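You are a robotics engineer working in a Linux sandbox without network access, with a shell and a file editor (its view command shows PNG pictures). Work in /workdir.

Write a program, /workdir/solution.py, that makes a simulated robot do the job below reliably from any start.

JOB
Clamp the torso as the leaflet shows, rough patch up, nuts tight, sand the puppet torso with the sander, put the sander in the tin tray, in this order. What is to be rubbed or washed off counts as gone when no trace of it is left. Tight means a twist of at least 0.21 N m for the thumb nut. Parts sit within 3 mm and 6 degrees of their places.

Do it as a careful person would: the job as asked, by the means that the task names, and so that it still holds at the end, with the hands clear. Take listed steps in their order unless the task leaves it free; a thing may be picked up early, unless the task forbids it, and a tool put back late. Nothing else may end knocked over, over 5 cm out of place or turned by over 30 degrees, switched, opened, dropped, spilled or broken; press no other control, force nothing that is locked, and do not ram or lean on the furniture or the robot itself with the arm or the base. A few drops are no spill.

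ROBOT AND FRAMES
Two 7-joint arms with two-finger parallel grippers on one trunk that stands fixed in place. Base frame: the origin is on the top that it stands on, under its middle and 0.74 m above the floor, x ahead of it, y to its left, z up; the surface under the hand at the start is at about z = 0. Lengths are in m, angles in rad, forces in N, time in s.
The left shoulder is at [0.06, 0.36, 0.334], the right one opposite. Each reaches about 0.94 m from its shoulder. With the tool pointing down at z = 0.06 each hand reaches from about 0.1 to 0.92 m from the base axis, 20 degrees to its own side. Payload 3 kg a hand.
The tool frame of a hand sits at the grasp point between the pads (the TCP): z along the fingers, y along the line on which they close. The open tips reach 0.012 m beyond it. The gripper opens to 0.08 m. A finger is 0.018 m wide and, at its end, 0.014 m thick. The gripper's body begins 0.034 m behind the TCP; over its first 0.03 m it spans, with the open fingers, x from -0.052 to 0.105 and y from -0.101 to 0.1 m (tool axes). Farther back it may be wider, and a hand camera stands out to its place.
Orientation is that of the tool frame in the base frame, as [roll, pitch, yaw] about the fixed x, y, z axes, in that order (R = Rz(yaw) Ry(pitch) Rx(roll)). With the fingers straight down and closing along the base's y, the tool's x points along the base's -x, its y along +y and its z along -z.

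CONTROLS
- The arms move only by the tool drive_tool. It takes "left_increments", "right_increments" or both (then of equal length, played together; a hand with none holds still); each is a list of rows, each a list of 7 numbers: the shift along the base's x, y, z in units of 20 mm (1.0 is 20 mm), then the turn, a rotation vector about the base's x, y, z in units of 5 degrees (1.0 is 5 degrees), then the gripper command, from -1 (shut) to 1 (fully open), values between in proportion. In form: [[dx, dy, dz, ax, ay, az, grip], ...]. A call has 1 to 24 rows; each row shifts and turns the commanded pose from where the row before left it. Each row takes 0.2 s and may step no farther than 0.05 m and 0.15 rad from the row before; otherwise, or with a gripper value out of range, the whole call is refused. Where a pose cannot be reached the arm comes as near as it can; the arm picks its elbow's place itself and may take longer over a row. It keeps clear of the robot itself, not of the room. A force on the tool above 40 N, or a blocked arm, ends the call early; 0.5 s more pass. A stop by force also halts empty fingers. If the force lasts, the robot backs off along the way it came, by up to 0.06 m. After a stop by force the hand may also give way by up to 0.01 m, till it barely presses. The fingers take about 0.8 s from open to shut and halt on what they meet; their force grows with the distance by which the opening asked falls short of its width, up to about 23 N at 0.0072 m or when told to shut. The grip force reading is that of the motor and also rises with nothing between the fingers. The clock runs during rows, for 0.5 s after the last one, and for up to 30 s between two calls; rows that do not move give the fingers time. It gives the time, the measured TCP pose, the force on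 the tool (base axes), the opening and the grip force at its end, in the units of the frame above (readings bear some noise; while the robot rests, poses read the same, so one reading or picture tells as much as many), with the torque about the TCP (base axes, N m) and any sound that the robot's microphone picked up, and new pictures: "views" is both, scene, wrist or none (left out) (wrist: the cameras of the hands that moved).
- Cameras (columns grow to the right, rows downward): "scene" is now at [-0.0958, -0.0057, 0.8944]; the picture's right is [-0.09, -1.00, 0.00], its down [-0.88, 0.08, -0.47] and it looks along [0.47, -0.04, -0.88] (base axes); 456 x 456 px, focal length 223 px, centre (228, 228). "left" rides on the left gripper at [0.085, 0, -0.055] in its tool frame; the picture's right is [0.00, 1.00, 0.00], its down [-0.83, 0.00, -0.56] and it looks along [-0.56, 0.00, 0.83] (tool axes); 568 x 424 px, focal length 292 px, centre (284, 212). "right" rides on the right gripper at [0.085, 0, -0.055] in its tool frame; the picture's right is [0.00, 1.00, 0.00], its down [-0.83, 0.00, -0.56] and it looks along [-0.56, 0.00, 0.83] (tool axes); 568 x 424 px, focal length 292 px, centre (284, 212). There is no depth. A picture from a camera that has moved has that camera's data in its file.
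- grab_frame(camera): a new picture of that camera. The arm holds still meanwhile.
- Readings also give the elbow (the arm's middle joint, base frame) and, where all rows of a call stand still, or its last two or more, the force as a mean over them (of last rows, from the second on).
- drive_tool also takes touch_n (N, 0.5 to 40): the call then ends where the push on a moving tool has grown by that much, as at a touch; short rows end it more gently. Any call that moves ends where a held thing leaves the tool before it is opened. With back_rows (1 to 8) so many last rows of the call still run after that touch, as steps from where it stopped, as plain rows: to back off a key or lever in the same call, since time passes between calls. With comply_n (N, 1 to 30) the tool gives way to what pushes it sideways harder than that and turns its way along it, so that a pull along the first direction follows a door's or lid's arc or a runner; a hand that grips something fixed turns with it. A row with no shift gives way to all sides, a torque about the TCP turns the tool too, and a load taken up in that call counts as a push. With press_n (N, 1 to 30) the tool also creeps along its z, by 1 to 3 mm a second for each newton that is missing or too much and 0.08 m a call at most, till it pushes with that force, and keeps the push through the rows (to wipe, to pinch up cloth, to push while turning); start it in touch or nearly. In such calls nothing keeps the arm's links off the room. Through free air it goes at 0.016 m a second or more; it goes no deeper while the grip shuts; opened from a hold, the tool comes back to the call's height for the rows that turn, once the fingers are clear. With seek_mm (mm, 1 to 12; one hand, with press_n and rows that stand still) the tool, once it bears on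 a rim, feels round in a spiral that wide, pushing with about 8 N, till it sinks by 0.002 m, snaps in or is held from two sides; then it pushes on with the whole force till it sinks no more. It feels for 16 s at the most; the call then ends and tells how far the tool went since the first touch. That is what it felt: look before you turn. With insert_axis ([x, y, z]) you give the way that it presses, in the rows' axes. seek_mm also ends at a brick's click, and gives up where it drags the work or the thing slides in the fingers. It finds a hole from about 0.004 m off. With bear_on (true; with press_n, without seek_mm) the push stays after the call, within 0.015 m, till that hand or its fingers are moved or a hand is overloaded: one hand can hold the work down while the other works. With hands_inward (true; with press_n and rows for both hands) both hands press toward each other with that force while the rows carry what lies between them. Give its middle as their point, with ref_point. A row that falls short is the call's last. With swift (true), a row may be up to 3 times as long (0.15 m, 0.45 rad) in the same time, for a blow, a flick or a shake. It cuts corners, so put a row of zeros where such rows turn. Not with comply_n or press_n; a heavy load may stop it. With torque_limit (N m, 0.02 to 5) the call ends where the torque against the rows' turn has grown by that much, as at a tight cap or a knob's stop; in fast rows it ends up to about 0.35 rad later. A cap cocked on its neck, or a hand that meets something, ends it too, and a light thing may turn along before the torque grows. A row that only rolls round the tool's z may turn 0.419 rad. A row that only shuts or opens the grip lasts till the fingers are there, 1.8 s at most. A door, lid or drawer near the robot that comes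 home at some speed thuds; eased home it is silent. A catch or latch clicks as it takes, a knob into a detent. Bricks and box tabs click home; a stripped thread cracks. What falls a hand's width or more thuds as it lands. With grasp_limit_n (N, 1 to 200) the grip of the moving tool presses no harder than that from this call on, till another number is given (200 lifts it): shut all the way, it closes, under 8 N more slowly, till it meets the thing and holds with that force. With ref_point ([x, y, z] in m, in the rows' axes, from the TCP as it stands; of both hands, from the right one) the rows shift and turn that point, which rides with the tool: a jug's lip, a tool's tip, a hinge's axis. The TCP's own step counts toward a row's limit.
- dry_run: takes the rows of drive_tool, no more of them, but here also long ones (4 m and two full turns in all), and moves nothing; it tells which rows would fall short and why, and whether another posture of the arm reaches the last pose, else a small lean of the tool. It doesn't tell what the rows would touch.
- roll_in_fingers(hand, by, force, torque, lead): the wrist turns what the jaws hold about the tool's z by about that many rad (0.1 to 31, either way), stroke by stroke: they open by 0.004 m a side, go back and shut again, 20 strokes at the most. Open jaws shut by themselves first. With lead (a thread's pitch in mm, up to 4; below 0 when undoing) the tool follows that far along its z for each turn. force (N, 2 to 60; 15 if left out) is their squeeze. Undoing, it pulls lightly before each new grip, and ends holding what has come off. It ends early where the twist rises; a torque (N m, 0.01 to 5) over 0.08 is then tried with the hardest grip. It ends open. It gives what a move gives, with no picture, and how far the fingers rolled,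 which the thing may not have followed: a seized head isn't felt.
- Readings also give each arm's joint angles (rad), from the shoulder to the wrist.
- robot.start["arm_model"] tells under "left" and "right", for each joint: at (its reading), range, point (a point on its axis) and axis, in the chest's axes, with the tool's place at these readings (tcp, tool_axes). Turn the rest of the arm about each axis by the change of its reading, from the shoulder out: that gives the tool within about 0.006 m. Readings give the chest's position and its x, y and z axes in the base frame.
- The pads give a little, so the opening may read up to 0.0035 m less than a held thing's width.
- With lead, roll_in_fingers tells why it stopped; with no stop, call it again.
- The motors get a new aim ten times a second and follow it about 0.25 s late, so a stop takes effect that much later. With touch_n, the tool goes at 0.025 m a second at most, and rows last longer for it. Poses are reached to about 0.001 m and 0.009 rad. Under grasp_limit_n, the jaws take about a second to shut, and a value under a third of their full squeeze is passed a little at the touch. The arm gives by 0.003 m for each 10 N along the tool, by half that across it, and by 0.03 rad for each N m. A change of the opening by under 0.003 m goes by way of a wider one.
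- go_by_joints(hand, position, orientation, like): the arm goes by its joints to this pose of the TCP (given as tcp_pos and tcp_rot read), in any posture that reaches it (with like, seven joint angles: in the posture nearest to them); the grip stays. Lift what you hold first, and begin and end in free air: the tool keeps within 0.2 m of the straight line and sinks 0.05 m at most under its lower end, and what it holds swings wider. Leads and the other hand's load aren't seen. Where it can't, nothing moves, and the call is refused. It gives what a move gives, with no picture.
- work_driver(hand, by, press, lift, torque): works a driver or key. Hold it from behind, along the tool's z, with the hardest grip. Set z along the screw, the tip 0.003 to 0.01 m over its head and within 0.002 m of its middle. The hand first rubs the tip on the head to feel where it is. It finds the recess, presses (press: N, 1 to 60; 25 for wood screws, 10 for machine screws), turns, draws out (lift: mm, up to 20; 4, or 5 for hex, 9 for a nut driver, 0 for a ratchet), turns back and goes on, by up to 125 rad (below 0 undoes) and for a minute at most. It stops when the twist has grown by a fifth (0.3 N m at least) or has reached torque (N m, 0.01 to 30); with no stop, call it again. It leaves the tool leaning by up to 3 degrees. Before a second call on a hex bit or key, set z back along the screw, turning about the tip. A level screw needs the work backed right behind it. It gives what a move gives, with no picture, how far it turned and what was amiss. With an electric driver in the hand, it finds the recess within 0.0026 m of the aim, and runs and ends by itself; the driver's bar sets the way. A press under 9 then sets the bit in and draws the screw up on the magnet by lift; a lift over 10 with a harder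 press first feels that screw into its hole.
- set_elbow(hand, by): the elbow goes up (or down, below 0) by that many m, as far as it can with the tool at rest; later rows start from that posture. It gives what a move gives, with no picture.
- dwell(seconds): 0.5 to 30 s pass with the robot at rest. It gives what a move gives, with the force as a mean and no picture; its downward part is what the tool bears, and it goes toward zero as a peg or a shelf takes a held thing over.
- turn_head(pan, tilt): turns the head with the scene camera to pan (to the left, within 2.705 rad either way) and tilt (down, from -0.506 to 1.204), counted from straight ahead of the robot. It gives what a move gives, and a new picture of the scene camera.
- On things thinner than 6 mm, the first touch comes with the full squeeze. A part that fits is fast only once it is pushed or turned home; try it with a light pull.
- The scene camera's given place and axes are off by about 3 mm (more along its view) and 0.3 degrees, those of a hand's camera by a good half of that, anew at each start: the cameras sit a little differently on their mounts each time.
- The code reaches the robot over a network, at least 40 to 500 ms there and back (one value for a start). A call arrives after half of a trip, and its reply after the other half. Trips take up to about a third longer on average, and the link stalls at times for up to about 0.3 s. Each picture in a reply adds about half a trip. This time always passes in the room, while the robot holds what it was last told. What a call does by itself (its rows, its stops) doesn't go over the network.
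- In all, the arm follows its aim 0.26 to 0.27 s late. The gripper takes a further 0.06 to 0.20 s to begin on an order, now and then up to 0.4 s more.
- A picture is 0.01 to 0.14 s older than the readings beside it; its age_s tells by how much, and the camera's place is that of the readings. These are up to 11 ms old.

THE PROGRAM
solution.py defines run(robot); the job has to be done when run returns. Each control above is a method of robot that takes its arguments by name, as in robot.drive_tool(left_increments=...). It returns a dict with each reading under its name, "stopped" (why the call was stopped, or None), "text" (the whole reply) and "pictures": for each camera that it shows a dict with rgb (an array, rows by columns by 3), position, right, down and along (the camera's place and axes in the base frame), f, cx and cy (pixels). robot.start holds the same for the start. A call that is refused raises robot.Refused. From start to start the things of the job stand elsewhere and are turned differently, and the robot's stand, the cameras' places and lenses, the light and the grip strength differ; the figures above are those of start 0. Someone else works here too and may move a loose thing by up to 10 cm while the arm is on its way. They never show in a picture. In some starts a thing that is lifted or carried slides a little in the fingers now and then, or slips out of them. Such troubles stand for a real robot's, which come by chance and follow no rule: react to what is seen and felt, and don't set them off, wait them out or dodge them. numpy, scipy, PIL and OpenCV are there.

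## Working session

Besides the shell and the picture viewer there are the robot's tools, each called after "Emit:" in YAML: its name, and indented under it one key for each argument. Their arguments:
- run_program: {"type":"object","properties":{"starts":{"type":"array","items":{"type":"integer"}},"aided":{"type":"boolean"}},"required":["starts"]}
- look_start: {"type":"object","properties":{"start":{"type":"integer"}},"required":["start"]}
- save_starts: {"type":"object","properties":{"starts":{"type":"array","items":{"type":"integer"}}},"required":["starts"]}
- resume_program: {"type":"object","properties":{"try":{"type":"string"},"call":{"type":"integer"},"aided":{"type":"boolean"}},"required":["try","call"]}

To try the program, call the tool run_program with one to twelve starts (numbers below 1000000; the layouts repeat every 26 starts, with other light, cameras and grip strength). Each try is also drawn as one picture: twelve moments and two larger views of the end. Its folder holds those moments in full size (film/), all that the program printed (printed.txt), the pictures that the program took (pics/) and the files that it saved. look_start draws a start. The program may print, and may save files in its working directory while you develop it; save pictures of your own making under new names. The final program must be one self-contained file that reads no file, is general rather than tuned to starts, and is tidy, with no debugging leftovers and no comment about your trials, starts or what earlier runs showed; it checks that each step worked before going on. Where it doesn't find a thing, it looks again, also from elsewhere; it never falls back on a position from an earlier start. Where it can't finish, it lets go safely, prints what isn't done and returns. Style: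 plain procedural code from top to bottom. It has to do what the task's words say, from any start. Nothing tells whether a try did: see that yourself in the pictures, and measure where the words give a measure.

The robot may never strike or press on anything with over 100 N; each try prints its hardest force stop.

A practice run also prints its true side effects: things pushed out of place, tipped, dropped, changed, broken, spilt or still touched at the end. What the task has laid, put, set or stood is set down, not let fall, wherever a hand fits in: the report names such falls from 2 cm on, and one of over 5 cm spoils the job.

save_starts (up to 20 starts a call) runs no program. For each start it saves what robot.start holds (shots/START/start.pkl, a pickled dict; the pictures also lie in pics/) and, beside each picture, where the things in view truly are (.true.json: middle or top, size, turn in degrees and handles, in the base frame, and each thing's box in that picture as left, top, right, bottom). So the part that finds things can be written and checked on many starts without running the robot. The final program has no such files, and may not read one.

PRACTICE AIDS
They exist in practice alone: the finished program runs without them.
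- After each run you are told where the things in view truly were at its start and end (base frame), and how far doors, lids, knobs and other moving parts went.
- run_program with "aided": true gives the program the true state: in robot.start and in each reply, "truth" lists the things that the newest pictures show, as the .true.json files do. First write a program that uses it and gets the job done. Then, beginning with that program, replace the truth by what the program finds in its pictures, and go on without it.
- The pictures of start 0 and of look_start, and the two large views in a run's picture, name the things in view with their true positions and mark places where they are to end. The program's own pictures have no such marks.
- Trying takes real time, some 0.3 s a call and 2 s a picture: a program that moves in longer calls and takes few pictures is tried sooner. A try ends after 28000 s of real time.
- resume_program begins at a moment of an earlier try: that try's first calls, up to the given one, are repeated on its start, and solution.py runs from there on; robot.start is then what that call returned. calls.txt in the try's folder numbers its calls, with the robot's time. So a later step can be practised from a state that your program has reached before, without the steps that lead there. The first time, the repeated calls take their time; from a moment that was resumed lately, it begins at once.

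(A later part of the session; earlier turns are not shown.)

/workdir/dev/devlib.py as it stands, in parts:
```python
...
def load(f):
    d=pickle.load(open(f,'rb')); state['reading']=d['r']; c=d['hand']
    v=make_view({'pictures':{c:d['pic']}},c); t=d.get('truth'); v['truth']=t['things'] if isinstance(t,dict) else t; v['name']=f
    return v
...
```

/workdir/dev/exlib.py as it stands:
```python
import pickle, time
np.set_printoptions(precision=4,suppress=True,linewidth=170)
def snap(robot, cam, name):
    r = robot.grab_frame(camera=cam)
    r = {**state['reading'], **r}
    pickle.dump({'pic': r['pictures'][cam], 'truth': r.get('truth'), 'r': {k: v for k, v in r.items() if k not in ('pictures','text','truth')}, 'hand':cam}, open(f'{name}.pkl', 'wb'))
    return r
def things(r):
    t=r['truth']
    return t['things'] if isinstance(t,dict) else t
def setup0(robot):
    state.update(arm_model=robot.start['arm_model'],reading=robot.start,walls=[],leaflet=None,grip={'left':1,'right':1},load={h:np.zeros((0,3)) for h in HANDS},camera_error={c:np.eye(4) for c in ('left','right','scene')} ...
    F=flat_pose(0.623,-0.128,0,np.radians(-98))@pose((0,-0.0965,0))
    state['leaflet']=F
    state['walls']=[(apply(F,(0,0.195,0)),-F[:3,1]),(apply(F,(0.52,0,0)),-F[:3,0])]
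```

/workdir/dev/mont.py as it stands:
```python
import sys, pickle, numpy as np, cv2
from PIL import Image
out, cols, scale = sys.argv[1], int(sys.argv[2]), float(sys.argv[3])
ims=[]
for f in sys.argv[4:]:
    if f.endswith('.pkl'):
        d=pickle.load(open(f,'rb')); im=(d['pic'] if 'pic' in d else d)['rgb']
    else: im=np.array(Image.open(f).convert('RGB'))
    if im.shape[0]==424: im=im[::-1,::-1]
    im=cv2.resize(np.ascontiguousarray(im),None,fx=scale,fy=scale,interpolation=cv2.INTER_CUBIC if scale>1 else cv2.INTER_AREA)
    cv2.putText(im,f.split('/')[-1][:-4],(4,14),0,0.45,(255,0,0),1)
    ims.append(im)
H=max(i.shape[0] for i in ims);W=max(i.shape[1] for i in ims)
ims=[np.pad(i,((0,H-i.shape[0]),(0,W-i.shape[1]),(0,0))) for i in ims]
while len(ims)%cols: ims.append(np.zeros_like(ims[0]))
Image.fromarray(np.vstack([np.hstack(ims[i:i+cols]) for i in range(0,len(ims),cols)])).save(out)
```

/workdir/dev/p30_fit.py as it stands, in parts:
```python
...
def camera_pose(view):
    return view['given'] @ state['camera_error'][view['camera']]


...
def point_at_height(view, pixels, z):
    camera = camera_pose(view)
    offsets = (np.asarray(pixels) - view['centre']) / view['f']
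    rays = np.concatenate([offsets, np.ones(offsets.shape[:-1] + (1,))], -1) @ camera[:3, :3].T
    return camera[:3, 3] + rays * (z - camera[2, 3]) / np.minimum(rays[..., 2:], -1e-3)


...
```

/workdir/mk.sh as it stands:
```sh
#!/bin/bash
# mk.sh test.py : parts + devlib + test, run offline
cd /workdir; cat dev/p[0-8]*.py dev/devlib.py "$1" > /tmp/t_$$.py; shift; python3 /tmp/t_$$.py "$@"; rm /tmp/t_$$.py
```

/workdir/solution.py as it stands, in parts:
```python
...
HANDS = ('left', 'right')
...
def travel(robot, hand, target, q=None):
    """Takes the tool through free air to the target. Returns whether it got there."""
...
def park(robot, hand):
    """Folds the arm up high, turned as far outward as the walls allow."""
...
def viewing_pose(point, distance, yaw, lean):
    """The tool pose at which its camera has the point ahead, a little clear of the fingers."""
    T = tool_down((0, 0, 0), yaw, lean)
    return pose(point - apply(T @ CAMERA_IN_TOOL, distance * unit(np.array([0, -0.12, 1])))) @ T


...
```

View /workdir/v/a.png

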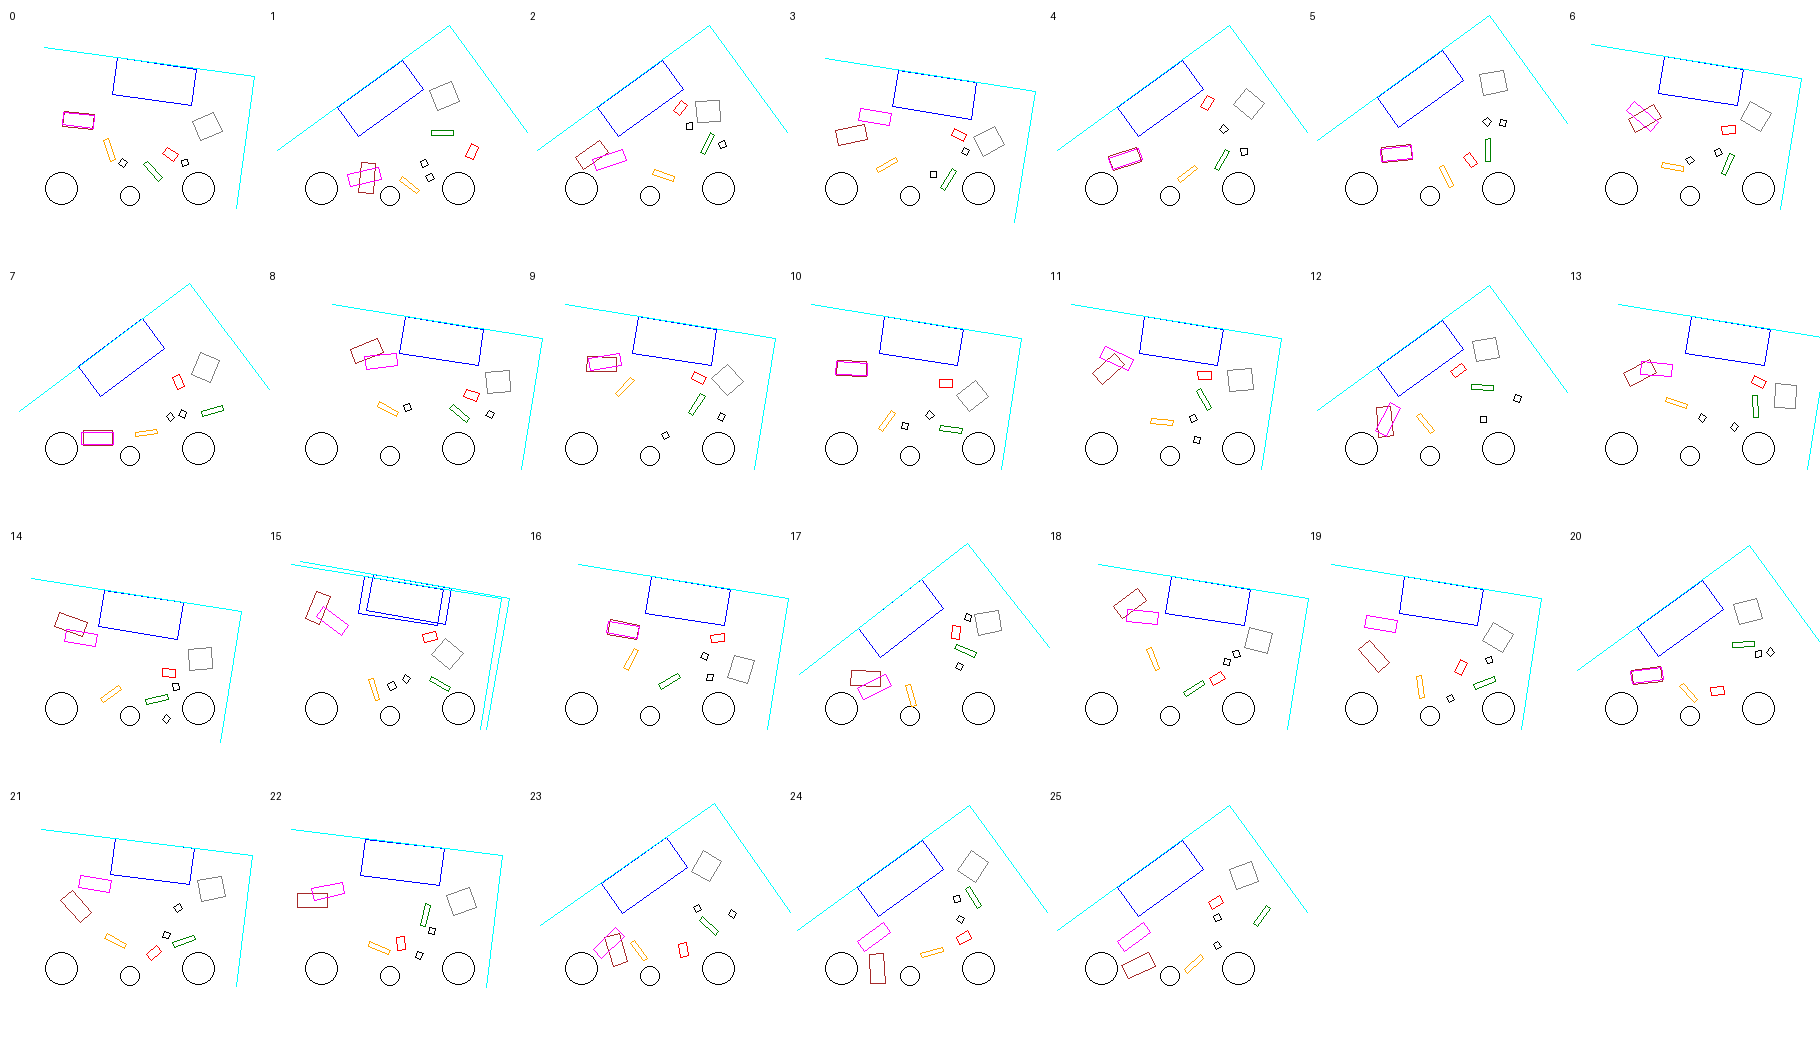

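View /workdir/v/b.png

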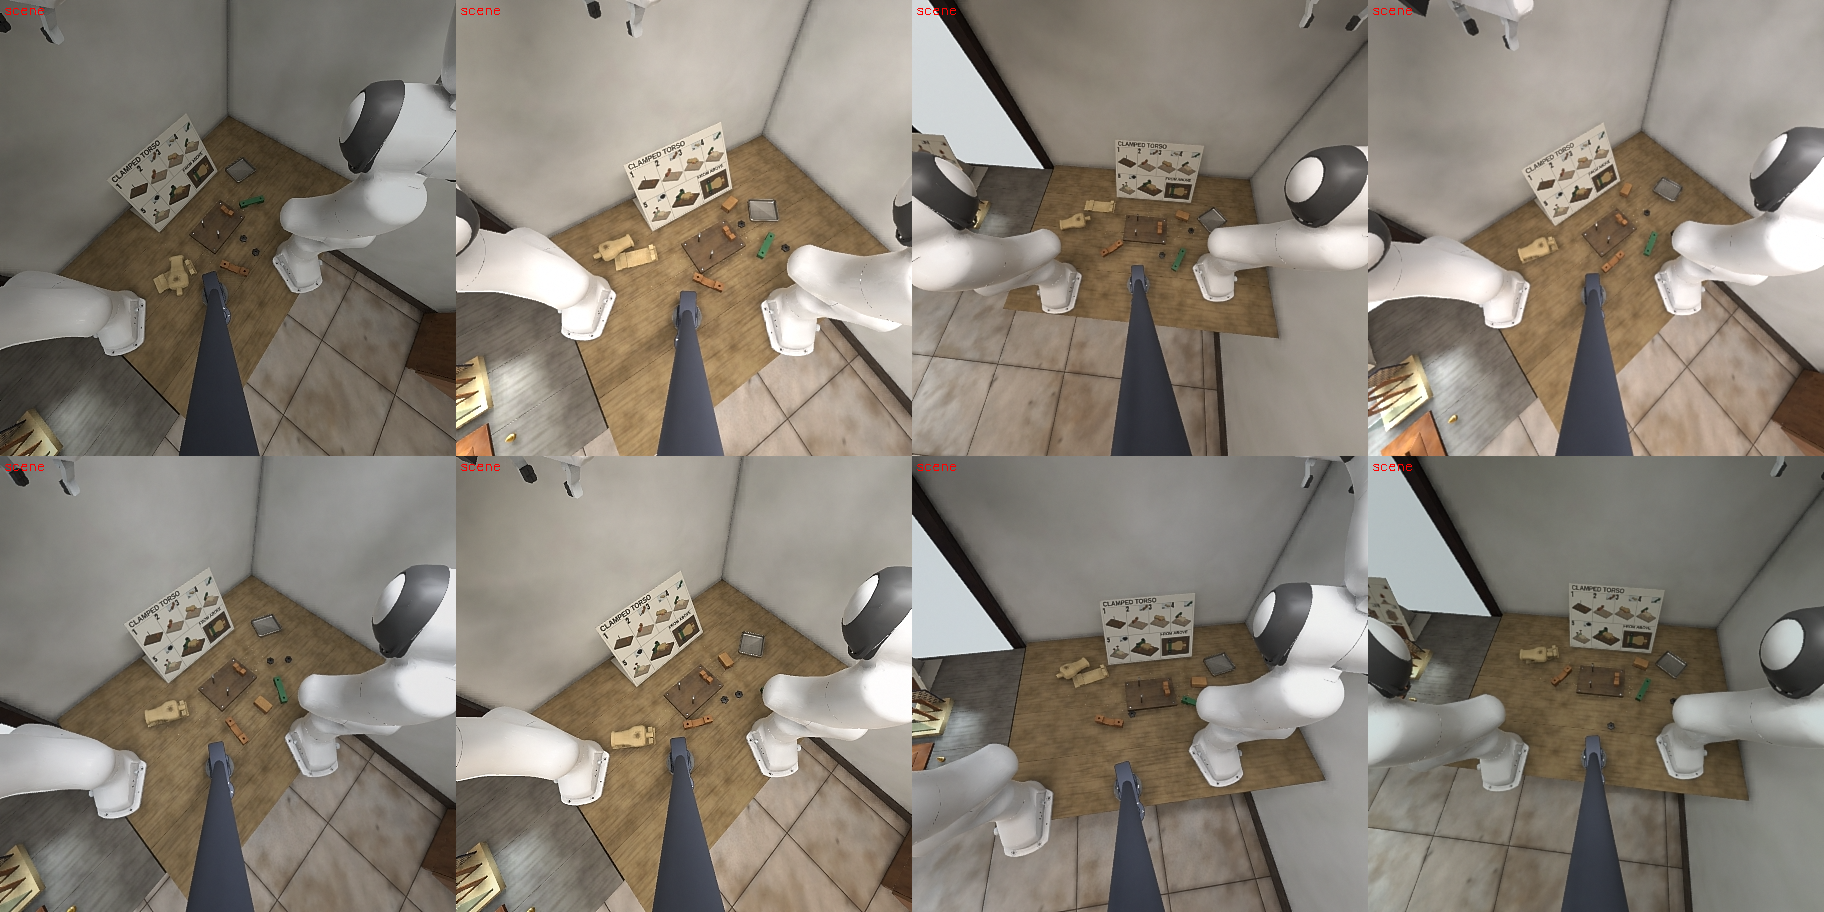

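```bash
cd /workdir && python3 dev/mont.py v/a.png 3 1 $(for s in 1 17 25; do ls runs/00[789]_start$s/{cradle0,torso1b}.pkl; done)
```

```text
(no output)
```

View /workdir/v/a.png

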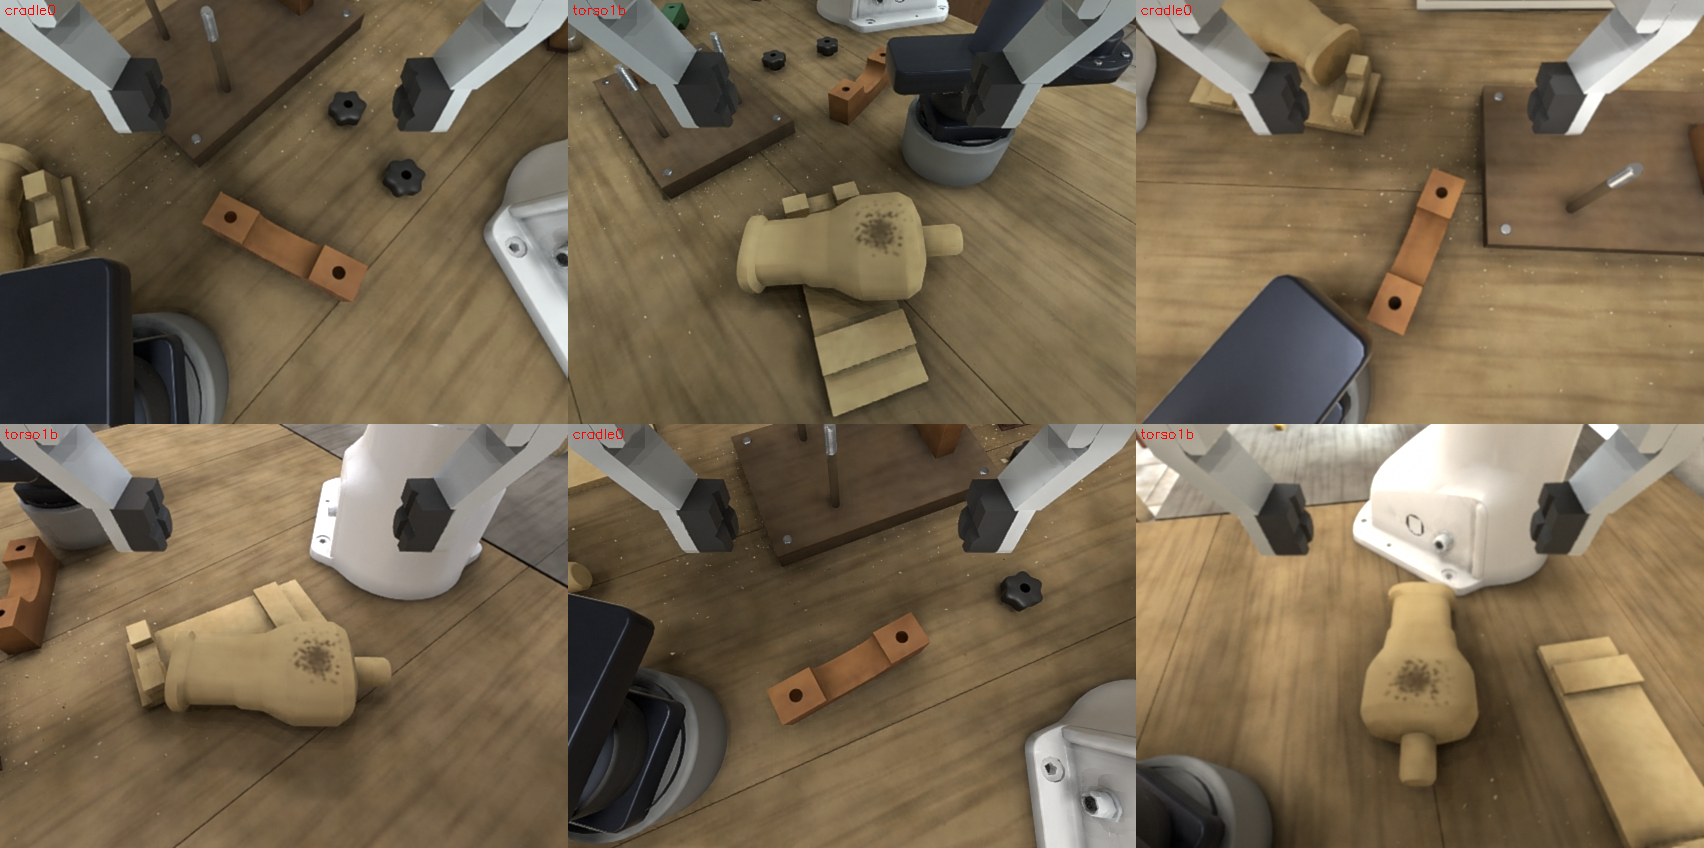

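```bash
cd /workdir && cat > dev/ex8.py <<'E'
def run(robot):
    setup0(robot)
    for h in HANDS: park(robot,h)
    print(travel(robot,'right',viewing_pose(np.array([0.0,0.0,0.1]),0.25,np.radians(125),-0.35)))
    snap(robot,'right','m0')
    print(travel(robot,'right',viewing_pose(np.array([0.0,0.0,0.25]),0.35,np.radians(170),-0.5)))
    snap(robot,'right','m1')
    park(robot,'right')
    print(travel(robot,'left',viewing_pose(np.array([0.0,0.0,0.1]),0.25,np.radians(-125),-0.35)))
    snap(robot,'left','m2')
    r=robot.turn_head(pan=0.5,tilt=1.2); print(r['pictures']['scene']['position'])
    snap(robot,'left','m3')
    r=robot.turn_head(pan=0.5,tilt=0.8); print(r['pictures']['scene']['position'])
    snap(robot,'left','m4')
E
cat dev/p[0-3]*.py dev/exlib.py dev/ex8.py > solution.py
```

```text
(no output)
```

Emit:
run_program:
  starts: [0]
  aided: true

```text
start 0: the program ran to its end; ended at 16 s after 12 calls; force stops 0; side effects: none; picture: runs/014_start0/film.png
truly, at the start (base frame, m): waist cradle middle [0.262, 0.109, 0.017], turned -71.0 degrees; puppet torso middle [0.419, 0.271, 0.031], turned -96.0 degrees; clamp bar middle [0.151, -0.12, 0.013], turned 132.0 degrees; thumb nut middle [0.195, 0.037, 0.009], turned -43.0 degrees; thumb nut middle [0.197, -0.289, 0.009], turned 11.0 degrees; sander middle [0.24, -0.214, 0.016], turned 145.0 degrees; jig tray top [0.386, -0.406, 0.004], turned -67.0 degrees; leaflet middle [0.623, -0.128, 0.133], turned -98.0 degrees; tin tray middle [0.386, -0.406, 0.009], turned -67.0 degrees; torso rest middle [0.419, 0.272, 0.014], turned -96.0 degrees
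truly, at the end (base frame, m): waist cradle middle [0.262, 0.109, 0.017], turned -71.0 degrees; puppet torso middle [0.419, 0.271, 0.031], turned -96.0 degrees; clamp bar middle [0.151, -0.12, 0.013], turned 132.0 degrees; thumb nut middle [0.195, 0.037, 0.009], turned -43.0 degrees; thumb nut middle [0.197, -0.289, 0.009], turned 11.0 degrees; sander middle [0.24, -0.214, 0.016], turned 145.0 degrees; jig tray top [0.386, -0.406, 0.004], turned -67.0 degrees
False
True
False
[-0.111   0.0267  0.8871]
[-0.0893  0.0385  0.9147]
```

```bash
cd /workdir && python3 dev/mont.py v/a.png 2 1.3 runs/014_start0/m1.pkl runs/008_start0/bar2.pkl runs/008_start0/nut3.pkl runs/008_start0/over_left.pkl
```

```text
(no output)
```

View /workdir/v/a.png

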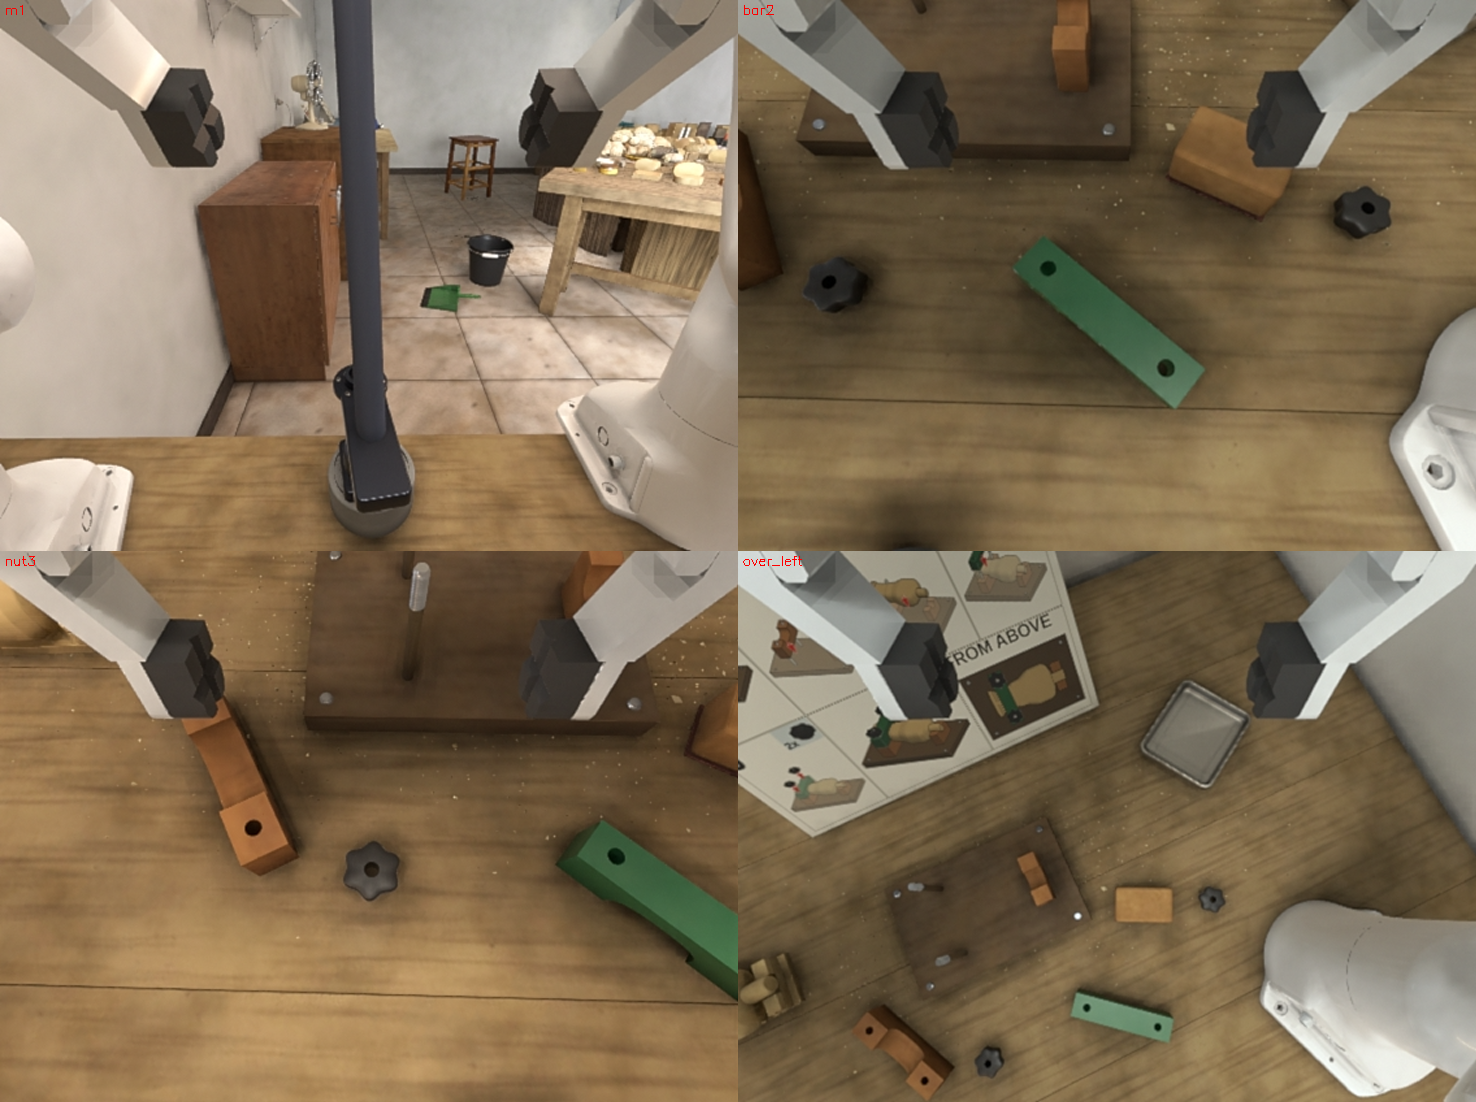

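```bash
cd /workdir && cat > dev/t8.py <<'E'
a=load('runs/014_start0/m1.pkl'); b=load('runs/009_start17/cradle0.pkl'); c=load('runs/007_start1/torso1b.pkl')
for z in (0.08,0.09,0.1,0.11,0.12):
    print(z,point_at_height(a,[(292.4,38.4),(251.6,41.5)],z)[:,:2].ravel(),point_at_height(b,[(418,146),(333,71)],z)[:,:2].ravel(), point_at_height(a,[(567-370/1.3,423-436/1.3)],z)[:,:2].ravel())
print(point_at_height(a,[(567-372/1.3,423-536/1.3)],0), point_at_height(a,[(567-329/1.3,423-480/1.3),(567-415/1.3,423-480/1.3)],0.045))
print(point_at_height(c,[(567-(952-568),423-185)],0),camera_pose(c)[:3,3])
v=load('runs/008_start0/over_left.pkl')
print(point_at_height(v,[(567-(x-738)/1.3,423-(y-551)/1.3) for x,y in ((1262,1010),(1262,960),(1280,912),(1335,1093))],0))
E
./mk.sh dev/t8.py
```

```text
0.08 [ 0.0563 -0.0229  0.0615  0.0293] [ 0.0646  0.033   0.0648 -0.0245] [-0.0155  0.003 ]
0.09 [ 0.0626 -0.0237  0.0677  0.0271] [ 0.0668  0.029   0.067  -0.0248] [-0.0073  0.0015]
0.1 [ 0.0689 -0.0245  0.0738  0.0249] [ 0.069   0.025   0.0691 -0.025 ] [0.001 0.   ]
0.11 [ 0.0752 -0.0252  0.0799  0.0227] [ 0.0712  0.021   0.0713 -0.0253] [ 0.0092 -0.0014]
0.12 [ 0.0814 -0.026   0.0861  0.0206] [ 0.0733  0.017   0.0735 -0.0256] [ 0.0175 -0.0029]
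[[ 0.0489 -0.0065  0.    ]] [[ 0.0061 -0.0479  0.045 ]
 [ 0.0232  0.0475  0.045 ]]
[[0.0097 0.0454 0.    ]] [0.1247 0.2196 0.2255]
[[ 0.0539 -0.2624 -0.    ]
 [ 0.0992 -0.299   0.    ]
 [ 0.1318 -0.3548  0.    ]
 [-0.065  -0.276   0.    ]]
```

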